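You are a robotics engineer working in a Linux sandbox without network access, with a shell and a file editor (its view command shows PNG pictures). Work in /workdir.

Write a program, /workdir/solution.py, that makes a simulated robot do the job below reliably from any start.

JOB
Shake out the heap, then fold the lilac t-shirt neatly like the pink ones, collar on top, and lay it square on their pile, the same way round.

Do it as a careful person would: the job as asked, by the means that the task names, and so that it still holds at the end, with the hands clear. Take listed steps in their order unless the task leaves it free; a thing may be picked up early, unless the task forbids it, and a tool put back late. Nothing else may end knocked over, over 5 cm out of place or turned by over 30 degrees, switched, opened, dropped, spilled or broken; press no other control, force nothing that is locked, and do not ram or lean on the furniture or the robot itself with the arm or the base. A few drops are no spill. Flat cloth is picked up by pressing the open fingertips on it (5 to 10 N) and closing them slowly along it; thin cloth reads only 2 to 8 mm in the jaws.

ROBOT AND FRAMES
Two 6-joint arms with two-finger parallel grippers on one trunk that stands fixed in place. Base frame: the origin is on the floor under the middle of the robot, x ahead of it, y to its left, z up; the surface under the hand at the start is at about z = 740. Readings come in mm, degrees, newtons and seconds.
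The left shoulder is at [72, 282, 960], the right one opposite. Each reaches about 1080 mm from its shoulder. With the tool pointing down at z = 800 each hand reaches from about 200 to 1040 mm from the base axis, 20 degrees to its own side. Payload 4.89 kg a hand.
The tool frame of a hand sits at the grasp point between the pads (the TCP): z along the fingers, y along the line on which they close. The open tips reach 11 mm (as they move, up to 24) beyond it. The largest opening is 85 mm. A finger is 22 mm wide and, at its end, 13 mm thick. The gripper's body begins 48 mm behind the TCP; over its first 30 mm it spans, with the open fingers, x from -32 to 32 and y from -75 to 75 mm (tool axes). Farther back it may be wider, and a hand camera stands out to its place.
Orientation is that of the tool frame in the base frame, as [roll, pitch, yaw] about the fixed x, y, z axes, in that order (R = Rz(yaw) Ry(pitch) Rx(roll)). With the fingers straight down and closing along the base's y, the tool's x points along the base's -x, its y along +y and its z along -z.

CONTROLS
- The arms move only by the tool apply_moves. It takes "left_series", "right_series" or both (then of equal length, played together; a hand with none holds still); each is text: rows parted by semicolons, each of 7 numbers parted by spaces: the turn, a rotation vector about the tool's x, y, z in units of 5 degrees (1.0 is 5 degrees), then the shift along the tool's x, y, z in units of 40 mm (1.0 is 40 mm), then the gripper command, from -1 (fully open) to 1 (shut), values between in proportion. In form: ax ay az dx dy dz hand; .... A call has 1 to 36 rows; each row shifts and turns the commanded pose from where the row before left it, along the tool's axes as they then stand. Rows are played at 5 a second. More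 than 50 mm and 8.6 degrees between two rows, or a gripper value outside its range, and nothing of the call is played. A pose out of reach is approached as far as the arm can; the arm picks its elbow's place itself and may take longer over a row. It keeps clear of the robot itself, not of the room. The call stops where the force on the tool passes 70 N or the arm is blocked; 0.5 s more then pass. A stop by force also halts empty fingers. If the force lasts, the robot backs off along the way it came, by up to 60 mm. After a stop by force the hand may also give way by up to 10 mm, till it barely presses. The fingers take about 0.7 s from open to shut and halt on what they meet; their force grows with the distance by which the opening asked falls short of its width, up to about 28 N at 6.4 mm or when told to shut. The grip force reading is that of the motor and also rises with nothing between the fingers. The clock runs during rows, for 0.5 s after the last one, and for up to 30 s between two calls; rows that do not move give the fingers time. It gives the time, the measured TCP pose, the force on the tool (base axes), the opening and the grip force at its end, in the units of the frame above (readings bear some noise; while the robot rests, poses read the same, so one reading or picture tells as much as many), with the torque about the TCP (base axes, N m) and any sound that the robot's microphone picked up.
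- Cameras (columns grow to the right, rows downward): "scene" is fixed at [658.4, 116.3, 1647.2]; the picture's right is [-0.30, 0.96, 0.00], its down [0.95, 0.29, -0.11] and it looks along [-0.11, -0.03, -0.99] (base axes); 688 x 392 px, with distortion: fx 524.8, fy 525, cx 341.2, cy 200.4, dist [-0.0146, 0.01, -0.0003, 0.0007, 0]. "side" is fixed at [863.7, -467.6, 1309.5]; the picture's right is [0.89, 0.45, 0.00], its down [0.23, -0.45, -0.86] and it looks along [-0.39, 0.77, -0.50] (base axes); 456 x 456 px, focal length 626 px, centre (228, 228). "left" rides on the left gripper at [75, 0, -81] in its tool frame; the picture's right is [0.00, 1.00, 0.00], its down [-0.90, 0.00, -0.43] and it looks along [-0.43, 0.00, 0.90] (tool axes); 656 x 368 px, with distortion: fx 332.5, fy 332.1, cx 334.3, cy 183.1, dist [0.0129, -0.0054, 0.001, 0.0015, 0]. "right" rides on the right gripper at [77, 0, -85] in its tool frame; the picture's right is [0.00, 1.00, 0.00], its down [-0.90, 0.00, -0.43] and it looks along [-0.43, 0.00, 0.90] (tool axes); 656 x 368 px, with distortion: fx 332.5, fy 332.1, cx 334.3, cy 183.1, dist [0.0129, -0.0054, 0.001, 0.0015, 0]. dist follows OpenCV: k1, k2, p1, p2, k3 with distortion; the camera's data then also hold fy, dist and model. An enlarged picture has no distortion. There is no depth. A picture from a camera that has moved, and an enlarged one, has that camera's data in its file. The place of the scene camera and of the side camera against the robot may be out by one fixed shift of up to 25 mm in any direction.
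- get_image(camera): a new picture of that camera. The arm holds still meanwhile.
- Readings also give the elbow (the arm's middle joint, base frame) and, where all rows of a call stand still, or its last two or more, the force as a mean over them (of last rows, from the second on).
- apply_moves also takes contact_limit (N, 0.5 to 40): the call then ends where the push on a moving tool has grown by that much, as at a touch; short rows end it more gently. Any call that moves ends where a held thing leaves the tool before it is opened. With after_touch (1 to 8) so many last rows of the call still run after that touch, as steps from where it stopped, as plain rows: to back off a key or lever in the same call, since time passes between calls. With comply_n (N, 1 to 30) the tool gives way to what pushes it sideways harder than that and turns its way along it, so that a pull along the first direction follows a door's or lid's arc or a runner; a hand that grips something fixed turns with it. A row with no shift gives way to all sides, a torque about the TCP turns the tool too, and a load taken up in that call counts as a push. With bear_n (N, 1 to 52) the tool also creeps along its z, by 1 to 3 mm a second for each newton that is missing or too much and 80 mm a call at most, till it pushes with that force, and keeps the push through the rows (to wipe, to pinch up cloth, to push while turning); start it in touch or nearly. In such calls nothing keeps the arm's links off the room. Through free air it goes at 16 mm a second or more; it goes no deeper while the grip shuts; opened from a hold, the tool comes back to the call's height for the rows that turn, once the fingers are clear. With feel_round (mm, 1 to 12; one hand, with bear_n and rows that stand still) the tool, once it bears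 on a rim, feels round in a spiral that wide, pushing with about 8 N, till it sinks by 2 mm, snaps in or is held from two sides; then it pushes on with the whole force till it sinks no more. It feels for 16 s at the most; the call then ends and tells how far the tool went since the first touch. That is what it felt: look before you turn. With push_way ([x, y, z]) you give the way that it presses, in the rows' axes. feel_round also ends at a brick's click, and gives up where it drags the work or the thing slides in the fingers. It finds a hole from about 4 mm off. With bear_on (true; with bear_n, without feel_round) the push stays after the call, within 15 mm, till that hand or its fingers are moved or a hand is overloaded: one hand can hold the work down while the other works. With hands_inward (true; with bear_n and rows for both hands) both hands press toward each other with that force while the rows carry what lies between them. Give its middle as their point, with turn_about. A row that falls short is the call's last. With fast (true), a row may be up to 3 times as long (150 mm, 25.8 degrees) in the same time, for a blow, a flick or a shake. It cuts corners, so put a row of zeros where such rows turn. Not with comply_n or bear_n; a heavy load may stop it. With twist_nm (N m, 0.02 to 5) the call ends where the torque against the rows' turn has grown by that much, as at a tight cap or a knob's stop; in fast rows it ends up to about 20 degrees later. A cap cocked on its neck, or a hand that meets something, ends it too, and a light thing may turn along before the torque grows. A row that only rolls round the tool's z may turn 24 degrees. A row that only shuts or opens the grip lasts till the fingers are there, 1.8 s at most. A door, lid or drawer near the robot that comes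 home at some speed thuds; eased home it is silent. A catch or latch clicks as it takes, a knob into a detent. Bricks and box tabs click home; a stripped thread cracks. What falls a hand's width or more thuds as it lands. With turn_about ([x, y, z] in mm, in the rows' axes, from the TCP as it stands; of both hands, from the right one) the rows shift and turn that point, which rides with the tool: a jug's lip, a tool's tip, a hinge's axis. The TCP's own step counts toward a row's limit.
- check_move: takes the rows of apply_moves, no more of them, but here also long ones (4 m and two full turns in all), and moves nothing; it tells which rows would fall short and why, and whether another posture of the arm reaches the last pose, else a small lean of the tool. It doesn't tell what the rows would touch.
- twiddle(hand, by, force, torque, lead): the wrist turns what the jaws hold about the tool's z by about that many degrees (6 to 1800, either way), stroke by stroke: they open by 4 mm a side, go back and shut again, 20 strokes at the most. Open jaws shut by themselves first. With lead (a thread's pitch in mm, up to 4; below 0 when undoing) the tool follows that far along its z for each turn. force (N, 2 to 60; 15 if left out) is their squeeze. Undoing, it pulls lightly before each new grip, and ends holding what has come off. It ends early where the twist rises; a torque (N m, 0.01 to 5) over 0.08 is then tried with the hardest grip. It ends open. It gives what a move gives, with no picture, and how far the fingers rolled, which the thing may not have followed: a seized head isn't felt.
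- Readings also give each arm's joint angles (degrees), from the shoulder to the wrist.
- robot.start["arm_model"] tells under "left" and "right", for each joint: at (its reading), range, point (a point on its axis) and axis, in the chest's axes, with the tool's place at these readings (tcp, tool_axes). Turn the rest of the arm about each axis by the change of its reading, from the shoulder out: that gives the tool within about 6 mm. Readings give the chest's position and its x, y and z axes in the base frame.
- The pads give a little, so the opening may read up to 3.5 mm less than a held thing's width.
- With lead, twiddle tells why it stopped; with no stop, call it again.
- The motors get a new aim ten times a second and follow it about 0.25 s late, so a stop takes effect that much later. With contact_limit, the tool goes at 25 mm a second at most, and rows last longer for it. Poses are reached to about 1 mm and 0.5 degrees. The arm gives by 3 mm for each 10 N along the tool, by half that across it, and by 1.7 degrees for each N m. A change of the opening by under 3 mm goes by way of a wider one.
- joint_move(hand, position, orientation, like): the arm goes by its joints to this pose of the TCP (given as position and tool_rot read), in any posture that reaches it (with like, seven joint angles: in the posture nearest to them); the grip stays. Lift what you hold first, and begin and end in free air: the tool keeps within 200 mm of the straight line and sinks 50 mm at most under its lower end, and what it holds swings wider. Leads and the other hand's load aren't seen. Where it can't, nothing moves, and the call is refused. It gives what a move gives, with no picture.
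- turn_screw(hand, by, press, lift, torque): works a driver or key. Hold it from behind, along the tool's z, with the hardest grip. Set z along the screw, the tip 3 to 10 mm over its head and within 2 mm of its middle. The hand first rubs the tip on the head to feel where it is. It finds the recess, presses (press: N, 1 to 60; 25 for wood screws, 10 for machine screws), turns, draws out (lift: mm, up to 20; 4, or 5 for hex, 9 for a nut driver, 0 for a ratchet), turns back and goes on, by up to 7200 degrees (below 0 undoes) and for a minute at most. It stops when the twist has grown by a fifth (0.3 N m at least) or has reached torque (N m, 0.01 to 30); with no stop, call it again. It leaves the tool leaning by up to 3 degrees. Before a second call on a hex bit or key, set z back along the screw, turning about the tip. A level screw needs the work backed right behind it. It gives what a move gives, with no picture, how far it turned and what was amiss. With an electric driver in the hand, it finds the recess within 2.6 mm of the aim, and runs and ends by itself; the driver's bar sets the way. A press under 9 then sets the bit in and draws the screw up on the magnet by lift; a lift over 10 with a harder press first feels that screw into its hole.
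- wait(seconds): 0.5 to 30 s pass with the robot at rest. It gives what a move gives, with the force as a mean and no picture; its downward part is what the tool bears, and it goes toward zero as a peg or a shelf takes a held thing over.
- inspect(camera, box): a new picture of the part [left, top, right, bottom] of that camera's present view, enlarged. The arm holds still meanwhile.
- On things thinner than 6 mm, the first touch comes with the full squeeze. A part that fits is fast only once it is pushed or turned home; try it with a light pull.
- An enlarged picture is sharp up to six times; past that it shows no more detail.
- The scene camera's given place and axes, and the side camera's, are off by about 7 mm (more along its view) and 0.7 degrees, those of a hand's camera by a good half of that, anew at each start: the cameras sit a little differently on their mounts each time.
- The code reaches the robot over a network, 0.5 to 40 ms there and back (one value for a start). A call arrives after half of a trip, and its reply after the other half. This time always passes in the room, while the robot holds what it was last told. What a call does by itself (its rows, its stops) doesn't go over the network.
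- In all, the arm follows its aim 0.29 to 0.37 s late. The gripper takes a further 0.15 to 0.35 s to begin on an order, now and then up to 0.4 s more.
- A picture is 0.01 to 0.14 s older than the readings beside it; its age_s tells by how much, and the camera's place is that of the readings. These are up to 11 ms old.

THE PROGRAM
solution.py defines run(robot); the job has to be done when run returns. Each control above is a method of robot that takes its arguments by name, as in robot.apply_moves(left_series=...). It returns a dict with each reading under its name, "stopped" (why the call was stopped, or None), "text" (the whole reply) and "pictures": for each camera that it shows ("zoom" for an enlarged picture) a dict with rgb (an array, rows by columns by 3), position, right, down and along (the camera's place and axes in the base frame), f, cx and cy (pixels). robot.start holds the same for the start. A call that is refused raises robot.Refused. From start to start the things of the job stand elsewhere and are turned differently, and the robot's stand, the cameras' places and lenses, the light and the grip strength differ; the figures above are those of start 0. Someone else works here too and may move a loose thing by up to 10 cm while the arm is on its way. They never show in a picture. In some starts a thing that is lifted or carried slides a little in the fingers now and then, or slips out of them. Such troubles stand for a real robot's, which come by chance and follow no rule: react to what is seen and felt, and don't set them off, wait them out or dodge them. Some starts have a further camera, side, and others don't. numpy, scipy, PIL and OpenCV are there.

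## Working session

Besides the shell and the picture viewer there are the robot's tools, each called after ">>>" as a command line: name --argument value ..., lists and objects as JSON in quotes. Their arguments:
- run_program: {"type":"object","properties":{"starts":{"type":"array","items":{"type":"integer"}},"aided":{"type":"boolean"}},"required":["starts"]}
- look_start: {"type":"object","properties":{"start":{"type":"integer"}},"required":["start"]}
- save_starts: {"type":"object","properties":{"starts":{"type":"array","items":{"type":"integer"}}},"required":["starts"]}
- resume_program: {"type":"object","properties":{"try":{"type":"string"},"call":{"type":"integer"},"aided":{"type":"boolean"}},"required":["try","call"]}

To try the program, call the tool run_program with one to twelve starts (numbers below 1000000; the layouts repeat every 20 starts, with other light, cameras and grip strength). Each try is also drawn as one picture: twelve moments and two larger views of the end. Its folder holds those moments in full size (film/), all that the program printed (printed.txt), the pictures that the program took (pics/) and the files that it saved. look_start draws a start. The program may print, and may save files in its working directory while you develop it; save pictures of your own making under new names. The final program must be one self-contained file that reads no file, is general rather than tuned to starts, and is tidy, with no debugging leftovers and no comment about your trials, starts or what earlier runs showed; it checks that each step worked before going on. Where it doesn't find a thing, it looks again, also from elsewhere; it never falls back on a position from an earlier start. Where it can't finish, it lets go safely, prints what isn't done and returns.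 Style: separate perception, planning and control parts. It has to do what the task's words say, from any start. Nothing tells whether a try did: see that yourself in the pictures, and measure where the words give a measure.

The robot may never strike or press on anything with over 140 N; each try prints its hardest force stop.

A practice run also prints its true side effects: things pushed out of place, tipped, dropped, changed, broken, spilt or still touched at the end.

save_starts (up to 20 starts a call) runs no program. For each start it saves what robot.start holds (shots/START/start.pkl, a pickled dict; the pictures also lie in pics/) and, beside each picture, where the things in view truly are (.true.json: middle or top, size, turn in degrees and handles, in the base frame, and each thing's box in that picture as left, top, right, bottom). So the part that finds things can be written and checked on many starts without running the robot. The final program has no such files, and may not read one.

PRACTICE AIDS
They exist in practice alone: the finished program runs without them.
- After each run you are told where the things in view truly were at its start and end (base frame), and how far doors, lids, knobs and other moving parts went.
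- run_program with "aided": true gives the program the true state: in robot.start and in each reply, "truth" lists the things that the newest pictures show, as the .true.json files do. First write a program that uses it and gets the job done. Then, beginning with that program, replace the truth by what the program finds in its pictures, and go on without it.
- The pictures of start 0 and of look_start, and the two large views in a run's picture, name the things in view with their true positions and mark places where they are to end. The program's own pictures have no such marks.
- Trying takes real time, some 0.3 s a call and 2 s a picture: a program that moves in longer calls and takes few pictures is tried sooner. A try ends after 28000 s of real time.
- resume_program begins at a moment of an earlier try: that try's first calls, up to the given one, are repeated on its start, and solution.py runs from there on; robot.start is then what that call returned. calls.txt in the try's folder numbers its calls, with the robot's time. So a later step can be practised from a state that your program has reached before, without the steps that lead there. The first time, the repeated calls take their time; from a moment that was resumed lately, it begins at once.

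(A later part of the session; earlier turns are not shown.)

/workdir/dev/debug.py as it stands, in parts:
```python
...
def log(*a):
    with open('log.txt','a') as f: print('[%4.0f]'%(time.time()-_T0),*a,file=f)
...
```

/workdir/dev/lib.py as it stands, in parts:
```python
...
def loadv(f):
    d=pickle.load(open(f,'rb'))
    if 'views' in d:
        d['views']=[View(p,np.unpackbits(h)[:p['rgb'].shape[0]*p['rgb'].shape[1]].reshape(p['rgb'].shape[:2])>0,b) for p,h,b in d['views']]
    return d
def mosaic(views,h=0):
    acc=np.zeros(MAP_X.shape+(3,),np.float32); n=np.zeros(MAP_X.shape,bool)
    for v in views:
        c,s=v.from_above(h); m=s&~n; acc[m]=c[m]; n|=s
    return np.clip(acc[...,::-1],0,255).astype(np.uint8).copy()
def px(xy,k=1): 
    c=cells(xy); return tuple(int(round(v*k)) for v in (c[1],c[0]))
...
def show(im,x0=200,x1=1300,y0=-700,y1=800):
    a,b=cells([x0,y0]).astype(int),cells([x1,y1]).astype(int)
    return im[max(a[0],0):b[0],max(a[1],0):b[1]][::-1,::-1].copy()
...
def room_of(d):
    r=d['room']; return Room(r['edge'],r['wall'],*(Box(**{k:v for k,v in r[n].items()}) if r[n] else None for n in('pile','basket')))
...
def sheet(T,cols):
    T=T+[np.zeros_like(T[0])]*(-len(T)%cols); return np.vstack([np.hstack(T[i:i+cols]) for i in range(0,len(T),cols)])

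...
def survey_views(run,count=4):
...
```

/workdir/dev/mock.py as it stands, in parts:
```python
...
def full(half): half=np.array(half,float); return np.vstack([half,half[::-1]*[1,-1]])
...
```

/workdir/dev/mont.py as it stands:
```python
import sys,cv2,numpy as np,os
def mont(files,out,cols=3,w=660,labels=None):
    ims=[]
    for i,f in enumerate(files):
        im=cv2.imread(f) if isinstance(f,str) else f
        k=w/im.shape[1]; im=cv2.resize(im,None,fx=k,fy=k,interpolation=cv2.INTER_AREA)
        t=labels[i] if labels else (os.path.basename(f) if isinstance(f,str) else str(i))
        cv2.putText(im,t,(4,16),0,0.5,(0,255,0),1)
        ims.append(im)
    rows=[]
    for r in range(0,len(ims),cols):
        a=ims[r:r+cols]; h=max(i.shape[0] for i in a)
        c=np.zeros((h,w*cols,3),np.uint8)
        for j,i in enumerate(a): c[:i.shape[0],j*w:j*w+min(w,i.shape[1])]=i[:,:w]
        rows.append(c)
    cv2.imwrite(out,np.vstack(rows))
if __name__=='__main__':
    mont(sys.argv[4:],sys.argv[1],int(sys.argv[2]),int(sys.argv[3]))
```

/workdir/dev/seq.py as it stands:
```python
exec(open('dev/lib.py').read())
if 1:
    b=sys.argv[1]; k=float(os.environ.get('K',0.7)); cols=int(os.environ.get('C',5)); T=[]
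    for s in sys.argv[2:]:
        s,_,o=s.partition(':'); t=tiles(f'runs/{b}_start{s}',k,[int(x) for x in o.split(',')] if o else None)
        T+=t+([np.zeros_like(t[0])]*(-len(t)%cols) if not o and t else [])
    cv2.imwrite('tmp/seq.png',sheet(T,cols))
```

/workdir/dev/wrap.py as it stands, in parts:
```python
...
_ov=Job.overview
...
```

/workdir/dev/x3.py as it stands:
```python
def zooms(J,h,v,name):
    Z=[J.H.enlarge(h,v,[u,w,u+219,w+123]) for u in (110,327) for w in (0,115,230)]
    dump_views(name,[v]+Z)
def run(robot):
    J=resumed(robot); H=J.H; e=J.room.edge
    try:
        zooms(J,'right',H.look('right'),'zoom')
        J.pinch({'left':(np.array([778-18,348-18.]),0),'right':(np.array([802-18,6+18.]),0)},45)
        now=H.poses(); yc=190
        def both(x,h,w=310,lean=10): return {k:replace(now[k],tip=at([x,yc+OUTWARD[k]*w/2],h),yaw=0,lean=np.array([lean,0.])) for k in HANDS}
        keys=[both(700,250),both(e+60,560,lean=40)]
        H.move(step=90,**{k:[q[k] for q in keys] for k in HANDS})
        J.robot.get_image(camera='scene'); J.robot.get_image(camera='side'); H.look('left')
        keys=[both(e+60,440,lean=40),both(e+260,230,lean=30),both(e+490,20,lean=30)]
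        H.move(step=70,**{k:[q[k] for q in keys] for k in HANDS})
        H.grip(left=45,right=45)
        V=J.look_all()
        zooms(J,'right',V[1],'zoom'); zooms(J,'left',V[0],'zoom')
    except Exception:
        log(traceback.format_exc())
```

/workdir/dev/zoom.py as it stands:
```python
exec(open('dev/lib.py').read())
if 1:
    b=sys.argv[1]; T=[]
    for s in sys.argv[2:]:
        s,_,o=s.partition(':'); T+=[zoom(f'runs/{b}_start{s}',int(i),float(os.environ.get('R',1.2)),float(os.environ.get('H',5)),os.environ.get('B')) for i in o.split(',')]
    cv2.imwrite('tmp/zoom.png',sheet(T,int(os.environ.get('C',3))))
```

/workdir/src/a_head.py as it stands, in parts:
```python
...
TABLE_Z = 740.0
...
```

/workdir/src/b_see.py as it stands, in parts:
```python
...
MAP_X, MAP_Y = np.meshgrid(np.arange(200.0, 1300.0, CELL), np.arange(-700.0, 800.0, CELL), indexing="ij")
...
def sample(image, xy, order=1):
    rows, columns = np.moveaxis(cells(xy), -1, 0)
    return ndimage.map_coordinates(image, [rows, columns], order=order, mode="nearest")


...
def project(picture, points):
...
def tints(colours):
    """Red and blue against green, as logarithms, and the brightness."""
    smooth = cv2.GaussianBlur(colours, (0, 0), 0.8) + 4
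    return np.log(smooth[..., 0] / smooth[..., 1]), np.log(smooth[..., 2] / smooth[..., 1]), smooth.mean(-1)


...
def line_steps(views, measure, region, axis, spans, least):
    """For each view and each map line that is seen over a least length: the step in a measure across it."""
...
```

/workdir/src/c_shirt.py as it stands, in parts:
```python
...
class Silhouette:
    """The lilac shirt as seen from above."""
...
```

View /workdir/runs/010_start3/film.png

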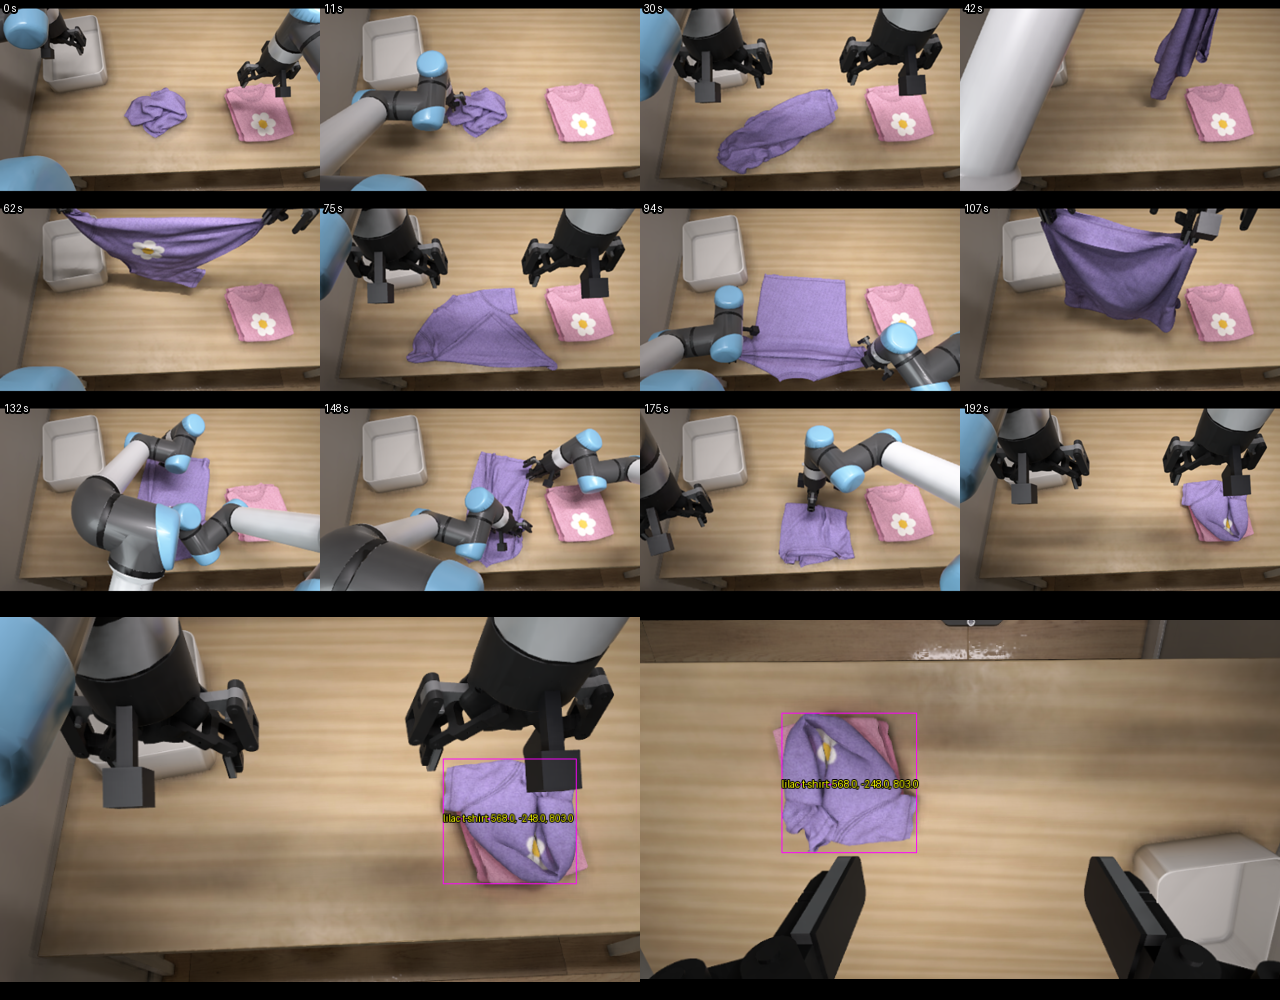

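```bash
cd /workdir; R=1.9 C=5 python3 dev/zoom.py 010 3:6,7,8,9,10 7:10,11,12,13,14 11:9,10,11,12,13 14:8,9,10,11,12; cp tmp/zoom.png tmp/z1.png;  R=1.9 C=4 python3 dev/zoom.py 010 4:8,9,10 9:10,11 17:9,10
```

```text
(no output)
```

View /workdir/tmp/z1.png

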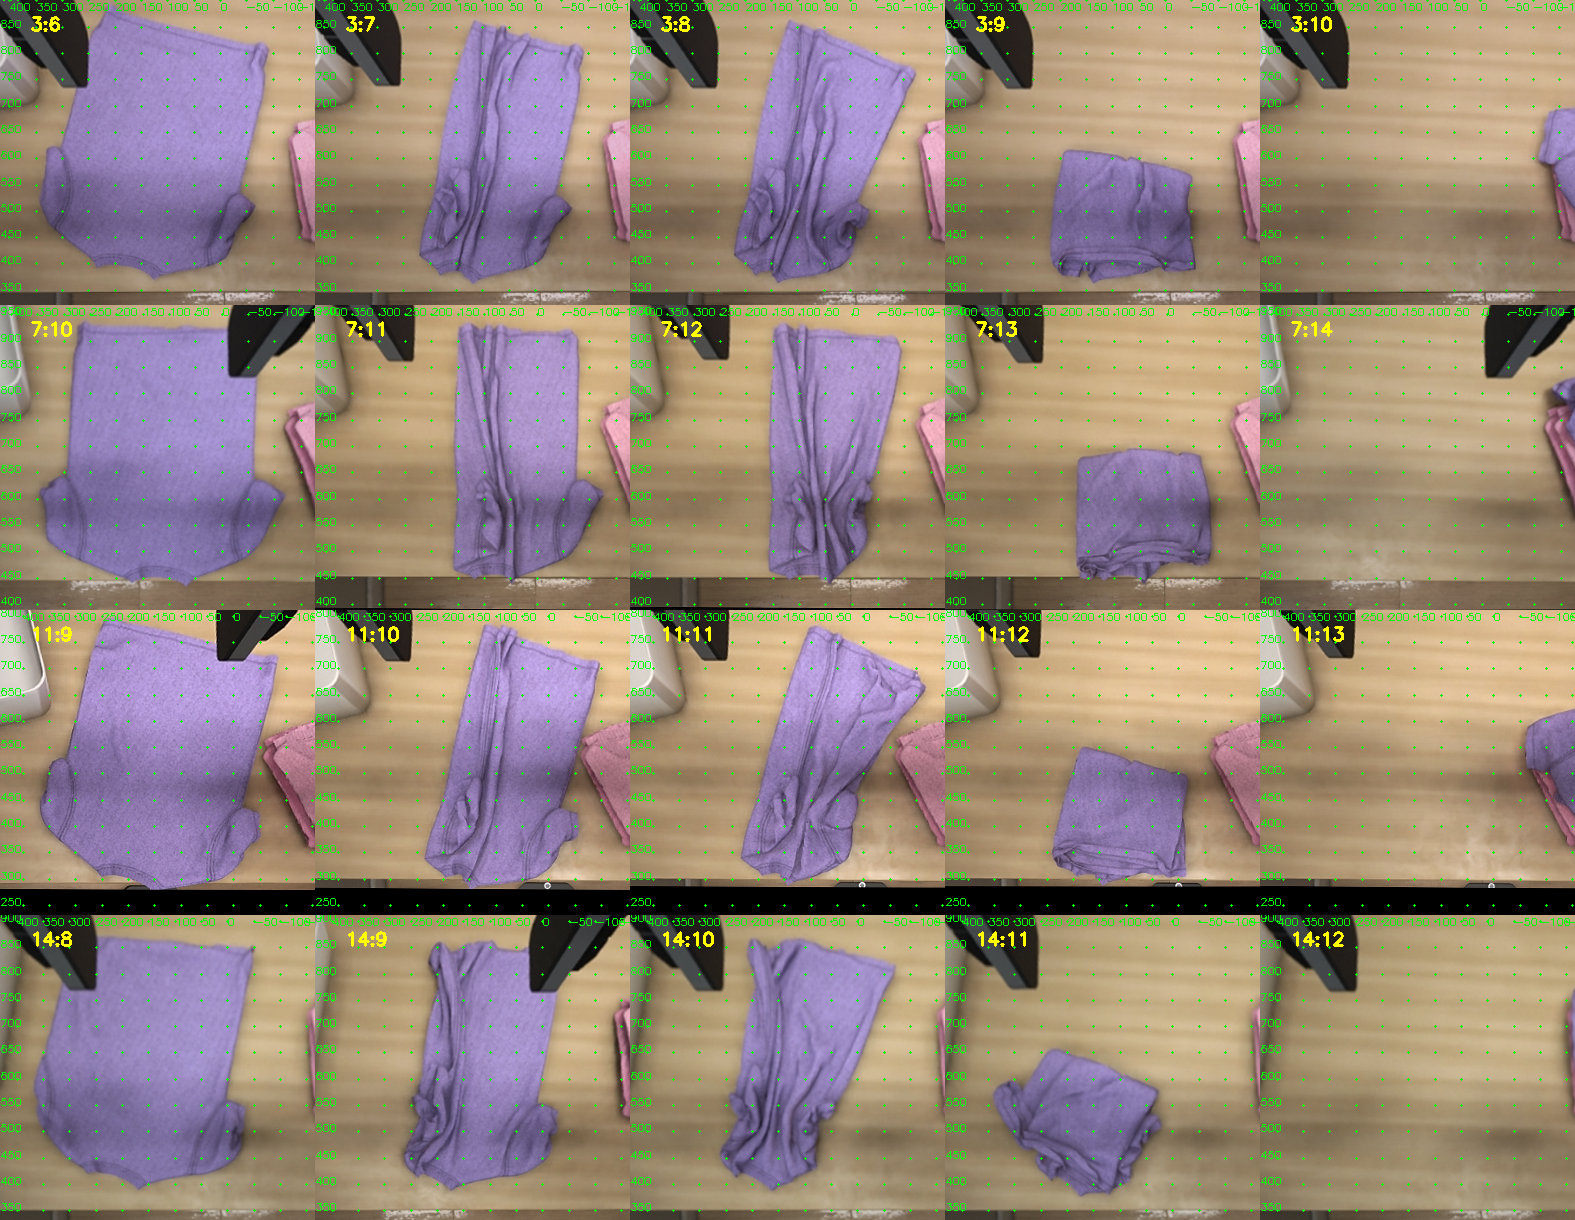

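View /workdir/tmp/zoom.png

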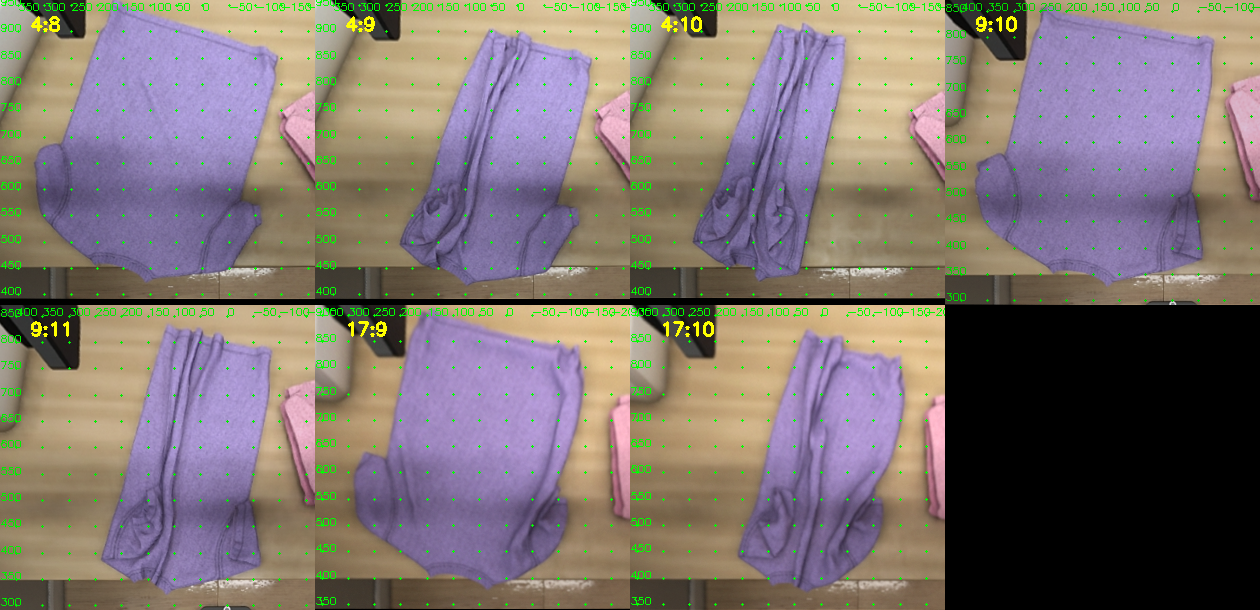

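```bash
cd /workdir; for s in 3 7 9 17; do echo == $s; sed -n '/>> fold_side/,/>> fold_in_half/p' runs/010_start$s/log.txt | grep -v -e snap -e dump -e area -e "^ " -e Trace| cut -c8-175 | sed "s/{'fast': True}//; s/ rows//; s/(+[0-9.]*, [0-9]*s)//" | tail -n +10; done
```

```text
== 3
>> fold_side
#117 t=139.6  7  | L [468, -28, 823] f[0, 0, 0] o40.4 g0 | R [724, -67, 825] f[-1, 0, 1] o33.8 g0
PINCH {'left': ([472, -28, 740], -12, [0, 0], 40), 'right': ([720, -67, 740], -12, [0, 0], 34)}
#119 t=141.5  2  | L [473, -29, 766] f[-1, 1, 5] o41.0 g0 | R [717, -68, 766] f[0, 0, 0] o33.8 g0
#120 t=144.8  10 {'bear_n': 6.0} | L [477, -13, 768] f[1, 0, 5] o4.3 g28 | R [720, -54, 766] f[2, 0, 5] o5.6 g3
#122 t=147.7  7  | L [476, 1, 777] f[0, -1, 0] o4.3 g29 | R [716, -86, 776] f[0, 0, 0] o3.3 g29
#124 t=149.2  1  | L [476, 1, 778] f[0, 0, 0] o45.0 g0 | R [716, -86, 776] f[1, 0, 0] o45.7 g0
#126 t=150.2  2  | L [458, 43, 777] f[1, 0, 1] o45.0 g0 | R [713, -131, 776] f[0, -1, 1] o45.7 g0
#128 t=153.0  6  | L [432, 254, 1256] f[0, 0, 0] o85.1 g0 | R [424, -12, 1253] f[0, 0, 0] o85.2 g0
>> fold_in_half
== 7
>> fold_side
#187 t=224.8  9  | L [576, -91, 823] f[0, 0, 1] o40.2 g0 | R [825, -66, 822] f[1, 0, 0] o34.5 g0
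PINCH {'left': ([575, -91, 740], -1, [0, 0], 40), 'right': ([827, -64, 740], -1, [0, 0], 34)}
#189 t=225.9  2  | L [576, -92, 767] f[0, 1, 1] o40.2 g0 | R [827, -65, 768] f[1, 0, 0] o34.5 g0
#190 t=228.7  10 {'bear_n': 6.0} | L [577, -77, 768] f[1, -2, 7] o4.5 g41 | R [828, -51, 766] f[0, -2, 7] o1.8 g42
#192 t=230.9  7  | L [578, -20, 776] f[0, 1, 0] o4.1 g42 | R [824, -79, 775] f[0, 0, -1] o1.8 g42
#194 t=232.6  1  | L [578, -20, 777] f[-1, -1, 3] o45.1 g0 | R [824, -79, 775] f[0, 0, 0] o44.6 g0
#196 t=233.8  2  | L [578, 24, 776] f[0, 0, 2] o45.7 g0 | R [818, -122, 775] f[1, -1, 0] o44.6 g0
#198 t=235.8  6  | L [531, 260, 1252] f[0, 0, 0] o85.3 g0 | R [530, -12, 1254] f[0, 0, 1] o84.8 g0
>> fold_in_half
== 9
>> fold_side
#178 t=217.0  6  | L [686, -68, 825] f[0, 0, 1] o33.5 g0 | R [438, -47, 827] f[0, -1, 0] o40.0 g0
PINCH {'left': ([685, -62, 741], -25, [-7, 3], 34), 'right': ([434, -44, 740], -5, [0, 0], 40)}
#180 t=218.1  2  | L [689, -61, 770] f[0, 0, 3] o33.5 g0 | R [433, -43, 768] f[1, 0, 1] o40.0 g0
#181 t=221.6  10 {'bear_n': 6.0} | L [695, -47, 767] f[0, 1, 5] o2.3 g18 | R [436, -28, 768] f[0, -2, 6] o4.5 g19
#183 t=223.6  6  | L [678, -85, 779] f[0, 0, 1] o1.9 g17 | R [444, 28, 778] f[0, -1, 0] o4.5 g19
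#185 t=225.7  1  | L [678, -84, 780] f[0, 2, 3] o44.8 g0 | R [444, 28, 778] f[1, 0, 0] o44.5 g0
#187 t=226.9  2  | L [673, -120, 781] f[0, 2, 3] o50.3 g0 | R [455, 61, 778] f[-1, 1, 1] o44.5 g0 stops so far: 1, the hardest at 70 N stopped in row 2 (
!! fold_side Trouble a move stopped: stopped in row 2 (left hand): the force on the tool passed its limit at 70 N (the readings are from after the stop); the commanded 
th>.Trouble: a move stopped: stopped in row 2 (left hand): the force on the tool passed its limit at 70 N (the readings are from after the stop); the commanded pose is 

== 17
>> fold_side
#174 t=218.6  5  | L [467, -87, 825] f[0, 0, -1] o39.8 g0 | R [715, -146, 825] f[0, 0, 0] o34.0 g0
PINCH {'left': ([470, -88, 740], -16, [0, 0], 40), 'right': ([715, -142, 740], -16, [0, 0], 34)}
#176 t=219.8  2  | L [472, -87, 765] f[0, 0, 1] o39.8 g0 | R [716, -140, 767] f[0, 1, 3] o34.3 g1
#177 t=222.4  10 {'bear_n': 6.0} | L [475, -73, 766] f[0, -2, 5] o3.1 g36 | R [720, -128, 766] f[-1, 0, 5] o2.9 g36
#179 t=224.5  7  | L [475, -65, 776] f[0, 1, 1] o3.1 g36 | R [709, -166, 782] f[-1, 2, 7] o2.8 g36
#181 t=227.0  1  | L [475, -65, 777] f[1, 0, 1] o45.3 g0 | R [709, -166, 782] f[0, 0, 0] o45.2 g0
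!! fold_side Unreachable there is no clear way for the arms
th>.Unreachable: there is no clear way for the arms
```

```bash
cd /workdir; for s in 3 7 11 4; do ls runs/010_start$s/pics/*side.png runs/010_start$s/pics/*scene.png | wc -l; done;  sed -n '/>> fold_side/,/dump/p' runs/010_start7/log.txt | head -9| cut -c8-175 | sed "s/{'fast': True}//; s/ rows//; s/(+[0-9.]*, [0-9]*s)//"; python3 - <<'E'
import cv2,numpy as np,glob
T=[]
for s,idx in ((7,(-5,-3,-2,-1)),(3,(-5,-3,-2,-1))):
    fs=sorted(glob.glob(f'runs/010_start{s}/pics/*_side.png')); print(len(fs))
    if len(fs)<5: fs=sorted(glob.glob(f'runs/010_start{s}/pics/*_scene.png'))
    T.append(np.hstack([cv2.resize(cv2.imread(fs[i]),(390,390)) for i in idx]))
cv2.imwrite('tmp/z.png',np.vstack(T))
E
R=0.7 C=2 python3 dev/zoom.py 010 7:11 4:10
```

```text
17
25
24
18
>> fold_side
#172 t=209.4  9  | L [905, 260, 824] f[1, 0, -1] o34.5 g0 | R [585, 323, 827] f[0, 0, -1] o40.8 g0
PINCH {'left': ([908, 260, 741], 0, [8, 0], 34), 'right': ([594, 324, 744], 20, [23, 8], 40)}
#174 t=210.5  2  | L [905, 260, 768] f[0, 1, -1] o34.5 g0 | R [586, 320, 770] f[0, 1, 0] o40.8 g0
#175 t=213.4  10 {'bear_n': 6.0} | L [906, 246, 767] f[0, 1, 6] o4.7 g10 | R [593, 306, 768] f[1, 1, 6] o4.1 g42
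#177 t=216.0  9  | L [902, 179, 772] f[-1, 0, 1] o4.4 g9 | R [582, 123, 771] f[2, 1, 2] o4.1 g42
snap 178
#179 t=217.6  1  | L [902, 180, 773] f[0, 1, 2] o45.2 g0 | R [582, 123, 772] f[1, 0, 4] o46.3 g0
#181 t=218.7  2  | L [894, 136, 772] f[0, 0, 3] o45.2 g0 | R [576, 79, 770] f[0, 0, 3] o46.3 g0
24
16
```

View /workdir/tmp/z.png

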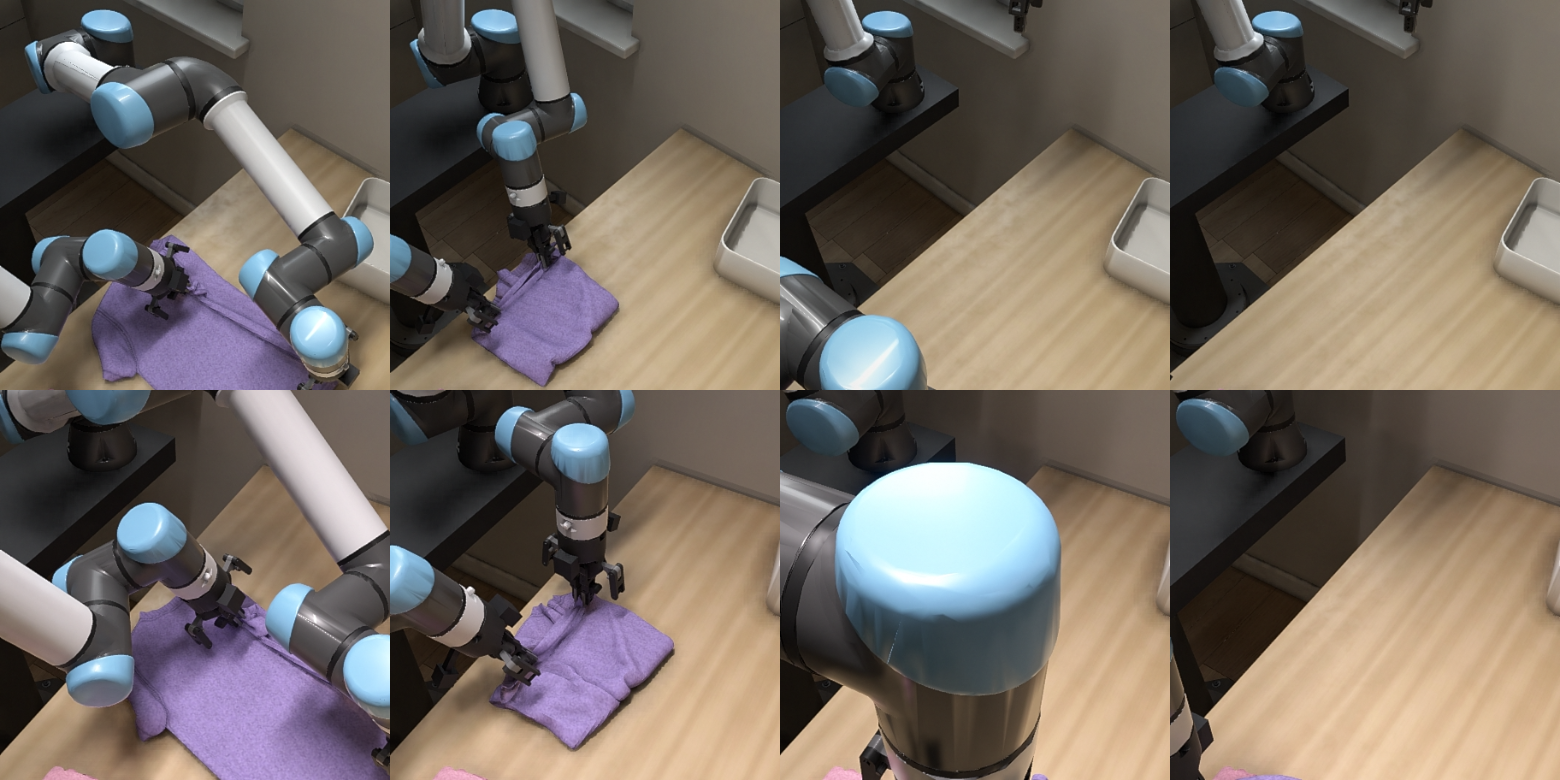

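View /workdir/tmp/zoom.png

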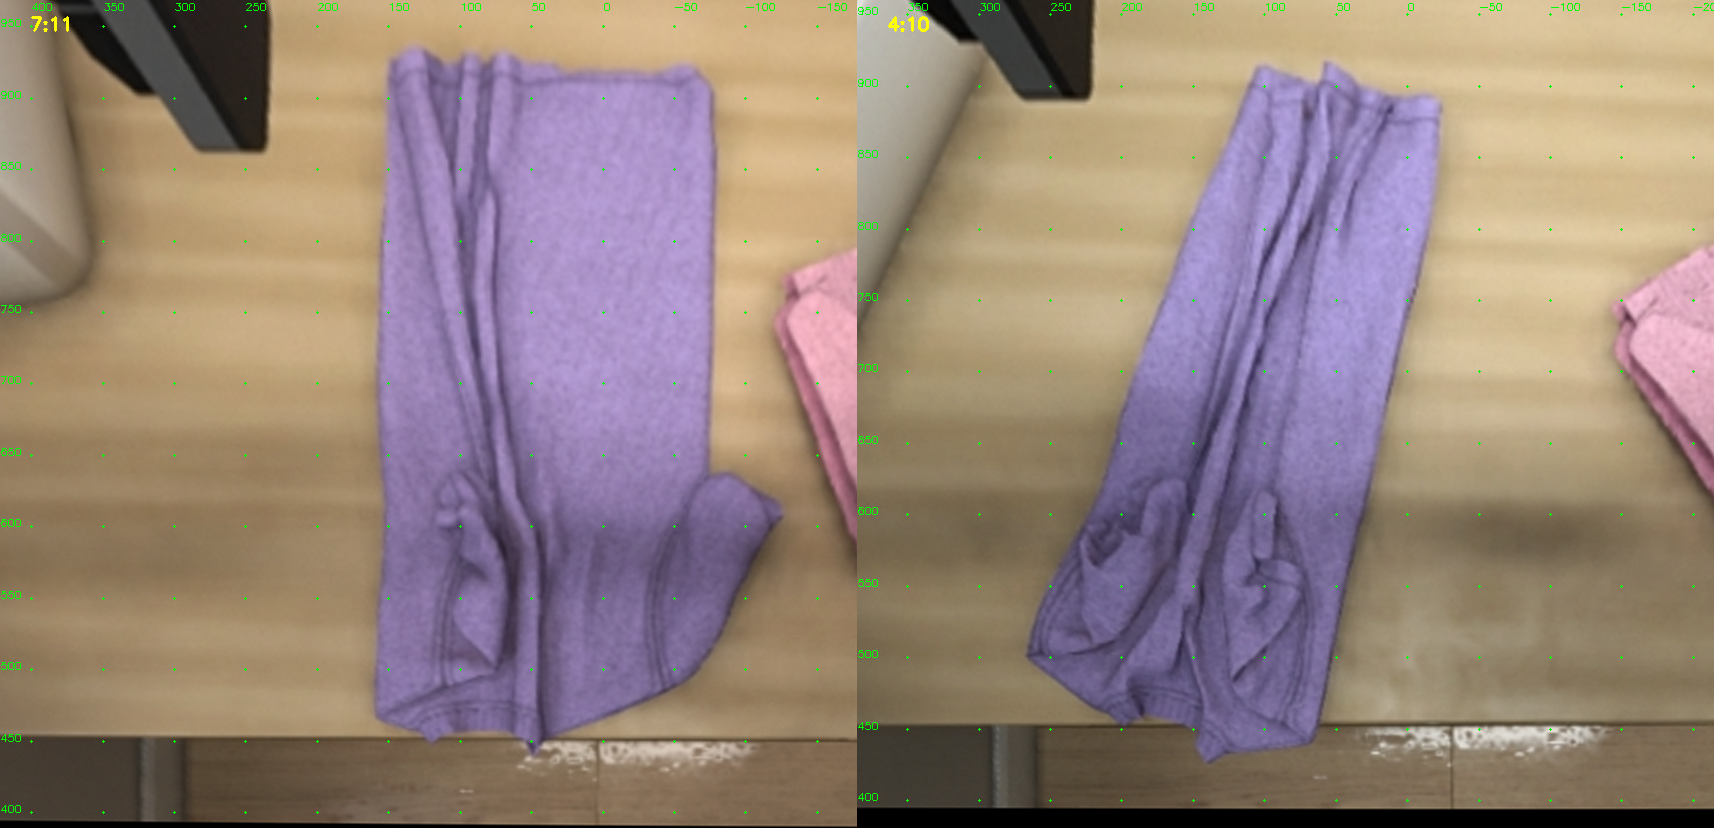

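```bash
cd /workdir; K=0.62 C=6 python3 dev/seq.py 010 1 2 5; cat > tmp/t4.py <<'E'
exec(open('dev/lib.py').read())
for s in (0,6):
    V=survey_views(f'runs/010_start{s}',2)
    st=line_steps(V, lambda c: np.log(tints(c)[2]), (MAP_X < 640) & (np.abs(MAP_Y) < 550), 0, (2,), 400)
    for r in st: print(s,[(200+2*i,round(float(v),2)) for i,v in enumerate(r) if abs(v)>0.16][-6:], 200+2*np.flatnonzero(np.isfinite(r))[[0,-1]])
E
python3 tmp/t4.py
```

```text
0 [(492, 0.45), (494, 0.83), (496, 1.02), (498, 0.95), (500, 0.65), (502, 0.28)] [222 634]
0 [(498, 0.22), (500, 0.34), (502, 0.36), (504, 0.31), (506, 0.19)] [204 634]
6 [(446, 0.32), (448, 0.47), (450, 0.5), (452, 0.32)] [216 634]
6 [(444, 0.23), (446, 0.43), (448, 0.52), (450, 0.44), (452, 0.34), (454, 0.17)] [204 634]
```

View /workdir/tmp/seq.png

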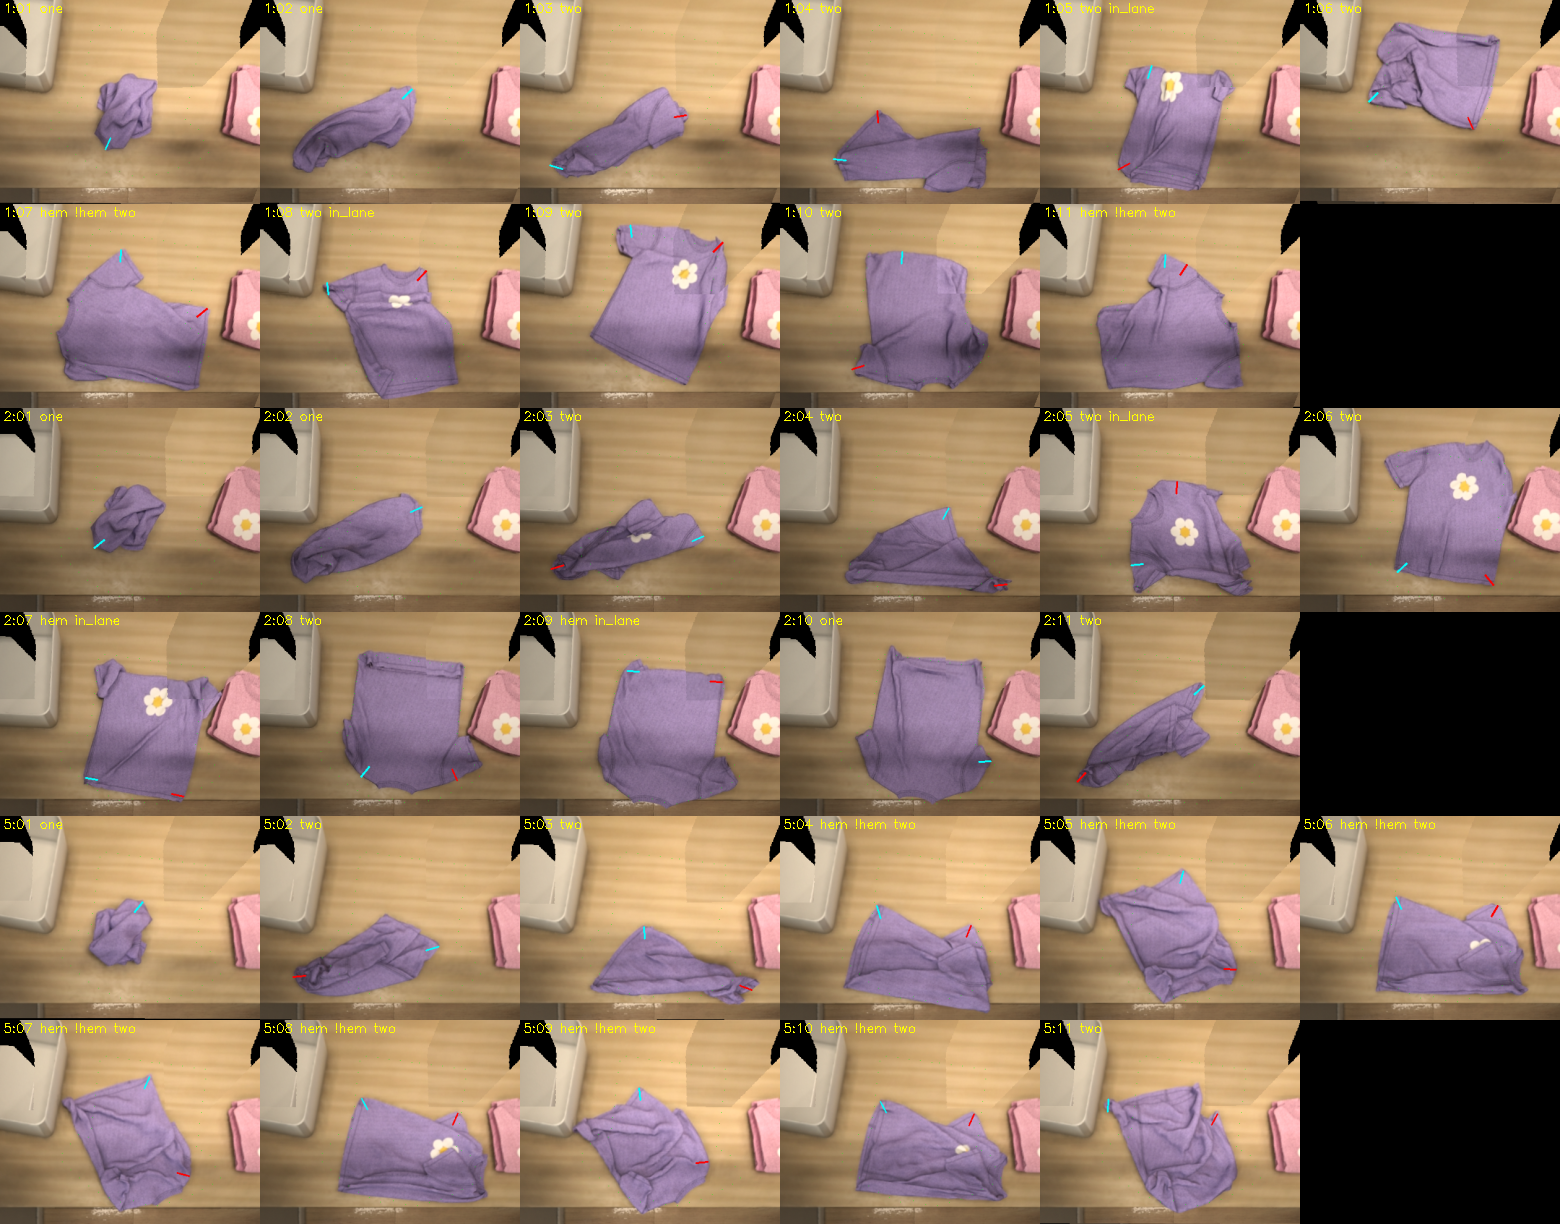

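```bash
cd /workdir; R=1.15 C=3 python3 dev/zoom.py 010 5:4,3 1:5,4 2:6,4; grep -l inspect runs/*/calls.txt | head -3
```

```text
runs/002_start0/calls.txt
runs/007_start7/calls.txt
```

View /workdir/tmp/zoom.png

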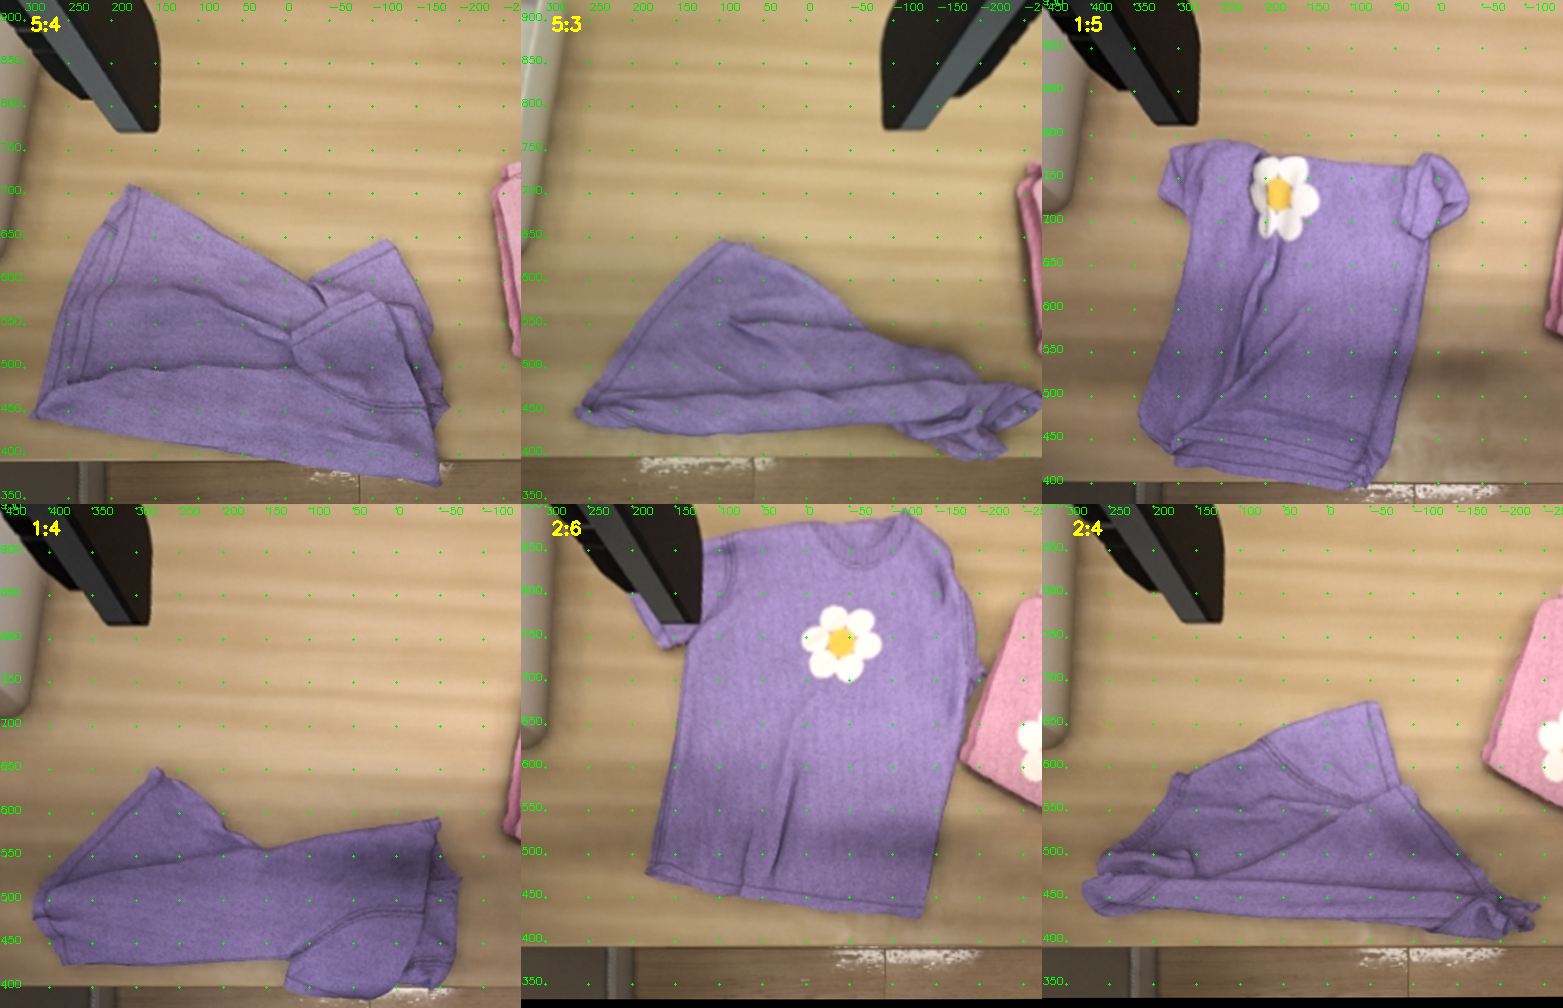

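```bash
cd /workdir; ls runs/007_start7/pics | grep -i zoom; ls runs/002_start0/pics | grep -i zoom; f=$(ls runs/007_start7/pics/*zoom*.png | tail -1); cat ${f%.png}.json | tr -d ' \n' | cut -c1-600; python3 - <<E
import cv2,glob,numpy as np
fs=sorted(glob.glob('runs/007_start7/pics/*zoom*.png'))[-2:]
I=[cv2.imread(f) for f in fs]; print([i.shape for i in I]); cv2.imwrite('tmp/z.png',np.hstack([cv2.resize(i,(int(i.shape[1]*450/i.shape[0]),450)) for i in I]))
E
grep -n inspect dev/x3.py
```

```text
045_zoom.json
045_zoom.png
046_zoom.json
046_zoom.png
047_zoom.json
047_zoom.png
048_zoom.json
048_zoom.png
049_zoom.json
049_zoom.png
050_zoom.json
050_zoom.png
066_zoom.json
066_zoom.png
067_zoom.json
067_zoom.png
068_zoom.json
068_zoom.png
069_zoom.json
069_zoom.png
070_zoom.json
070_zoom.png
071_zoom.json
071_zoom.png
072_zoom.json
072_zoom.png
073_zoom.json
073_zoom.png
074_zoom.json
074_zoom.png
075_zoom.json
075_zoom.png
076_zoom.json
076_zoom.png
077_zoom.json
077_zoom.png
005_zoom.json
005_zoom.png
{"position":[448.2,236.5,1340.2],"right":[0.0034,0.9859,0.1679],"down":[0.9163,-0.0702,0.3943],"along":[0.4006,0.1524,-0.9035],"f":1002.9,"cx":22.2,"cy":-139.1,"age_s":0.049}
[(373, 656, 3), (373, 656, 3)]
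```

View /workdir/tmp/z.png

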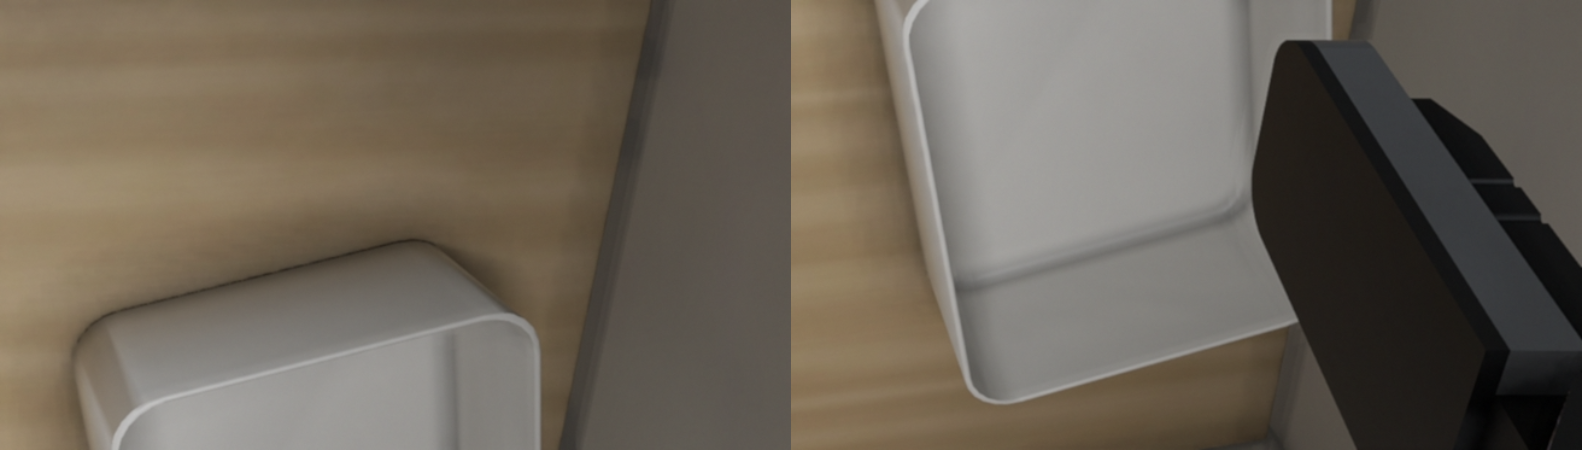

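```bash
cd /workdir; cat > tmp/t6.py <<'E'
exec(open('dev/lib.py').read())
def stitch(view,shape):
    sh=Silhouette([view]); rim=ndimage.gaussian_filter1d(sh.rim,5,axis=0,mode='wrap')
    t=np.roll(rim,-4,0)-np.roll(rim,4,0); n=np.c_[-t[:,1],t[:,0]]; n/=np.linalg.norm(n,axis=1,keepdims=True)
    if sample(sh.gap,rim+5*n).mean()>0: n=-n
    off=np.arange(0,30.); P=rim[:,None]+off[None,:,None]*n[:,None]
    u,v=project(view.picture,np.dstack([P,np.full(P.shape[:2],TABLE_Z+6)]))
    g=np.log(cv2.remap(view.picture['rgb'].astype(np.float32).mean(-1),u.astype(np.float32),v.astype(np.float32),cv2.INTER_CUBIC)+4)
    g=ndimage.gaussian_filter1d(g,5,axis=0,mode='wrap'); g=ndimage.gaussian_filter1d(g,0.7,axis=1)
    k=4; dip=np.minimum(g[:,:-2*k],g[:,2*k:])-g[:,k:-k]
    r=dip[:,9-k:19-k].max(1); r[np.abs(sample(shape.gap,rim))>12]=np.nan
    return rim,r
T=[]
for a in sys.argv[1:]:
    b,s,o=a.split(':')
    for i in o.split(','):
        d=loadv(f'runs/{b}_start{s}/{int(i):02d}_ov.pkl'); shape=Silhouette(d['views']); room=room_of(d)
        im=mosaic(d['views'],6); R=[stitch(v,shape) for v in d['views']]
        for (rim,r),w in zip(R,(6,12)):
            for p,q in zip(rim,r):
                if np.isfinite(q):
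                    nn=np.array([sample(shape.slopes[k],p[None],0)[0] for k in(0,1)])
                    c=(0,0,255) if q>0.04 else (0,255,255) if q>0.022 else (0,160,0) if q>0.012 else (60,60,60)
                    cv2.circle(im,px(p+w*nn),1,c,-1)
        t=show(im,room.edge-50,room.edge+550,room.wall-870,room.wall-130); cv2.putText(t,f'{b}:{s}:{i}',(3,12),0,0.45,(255,255,255),1); T.append(cv2.resize(t,(370,300)))
cv2.imwrite('tmp/z.png',sheet(T,4))
E
python3 tmp/t6.py 010:5:3,4,5,6 010:1:4,5,9,10 010:2:4,6,9 009:13:4,6,8 009:10:4,8
```

```text
(no output)
```

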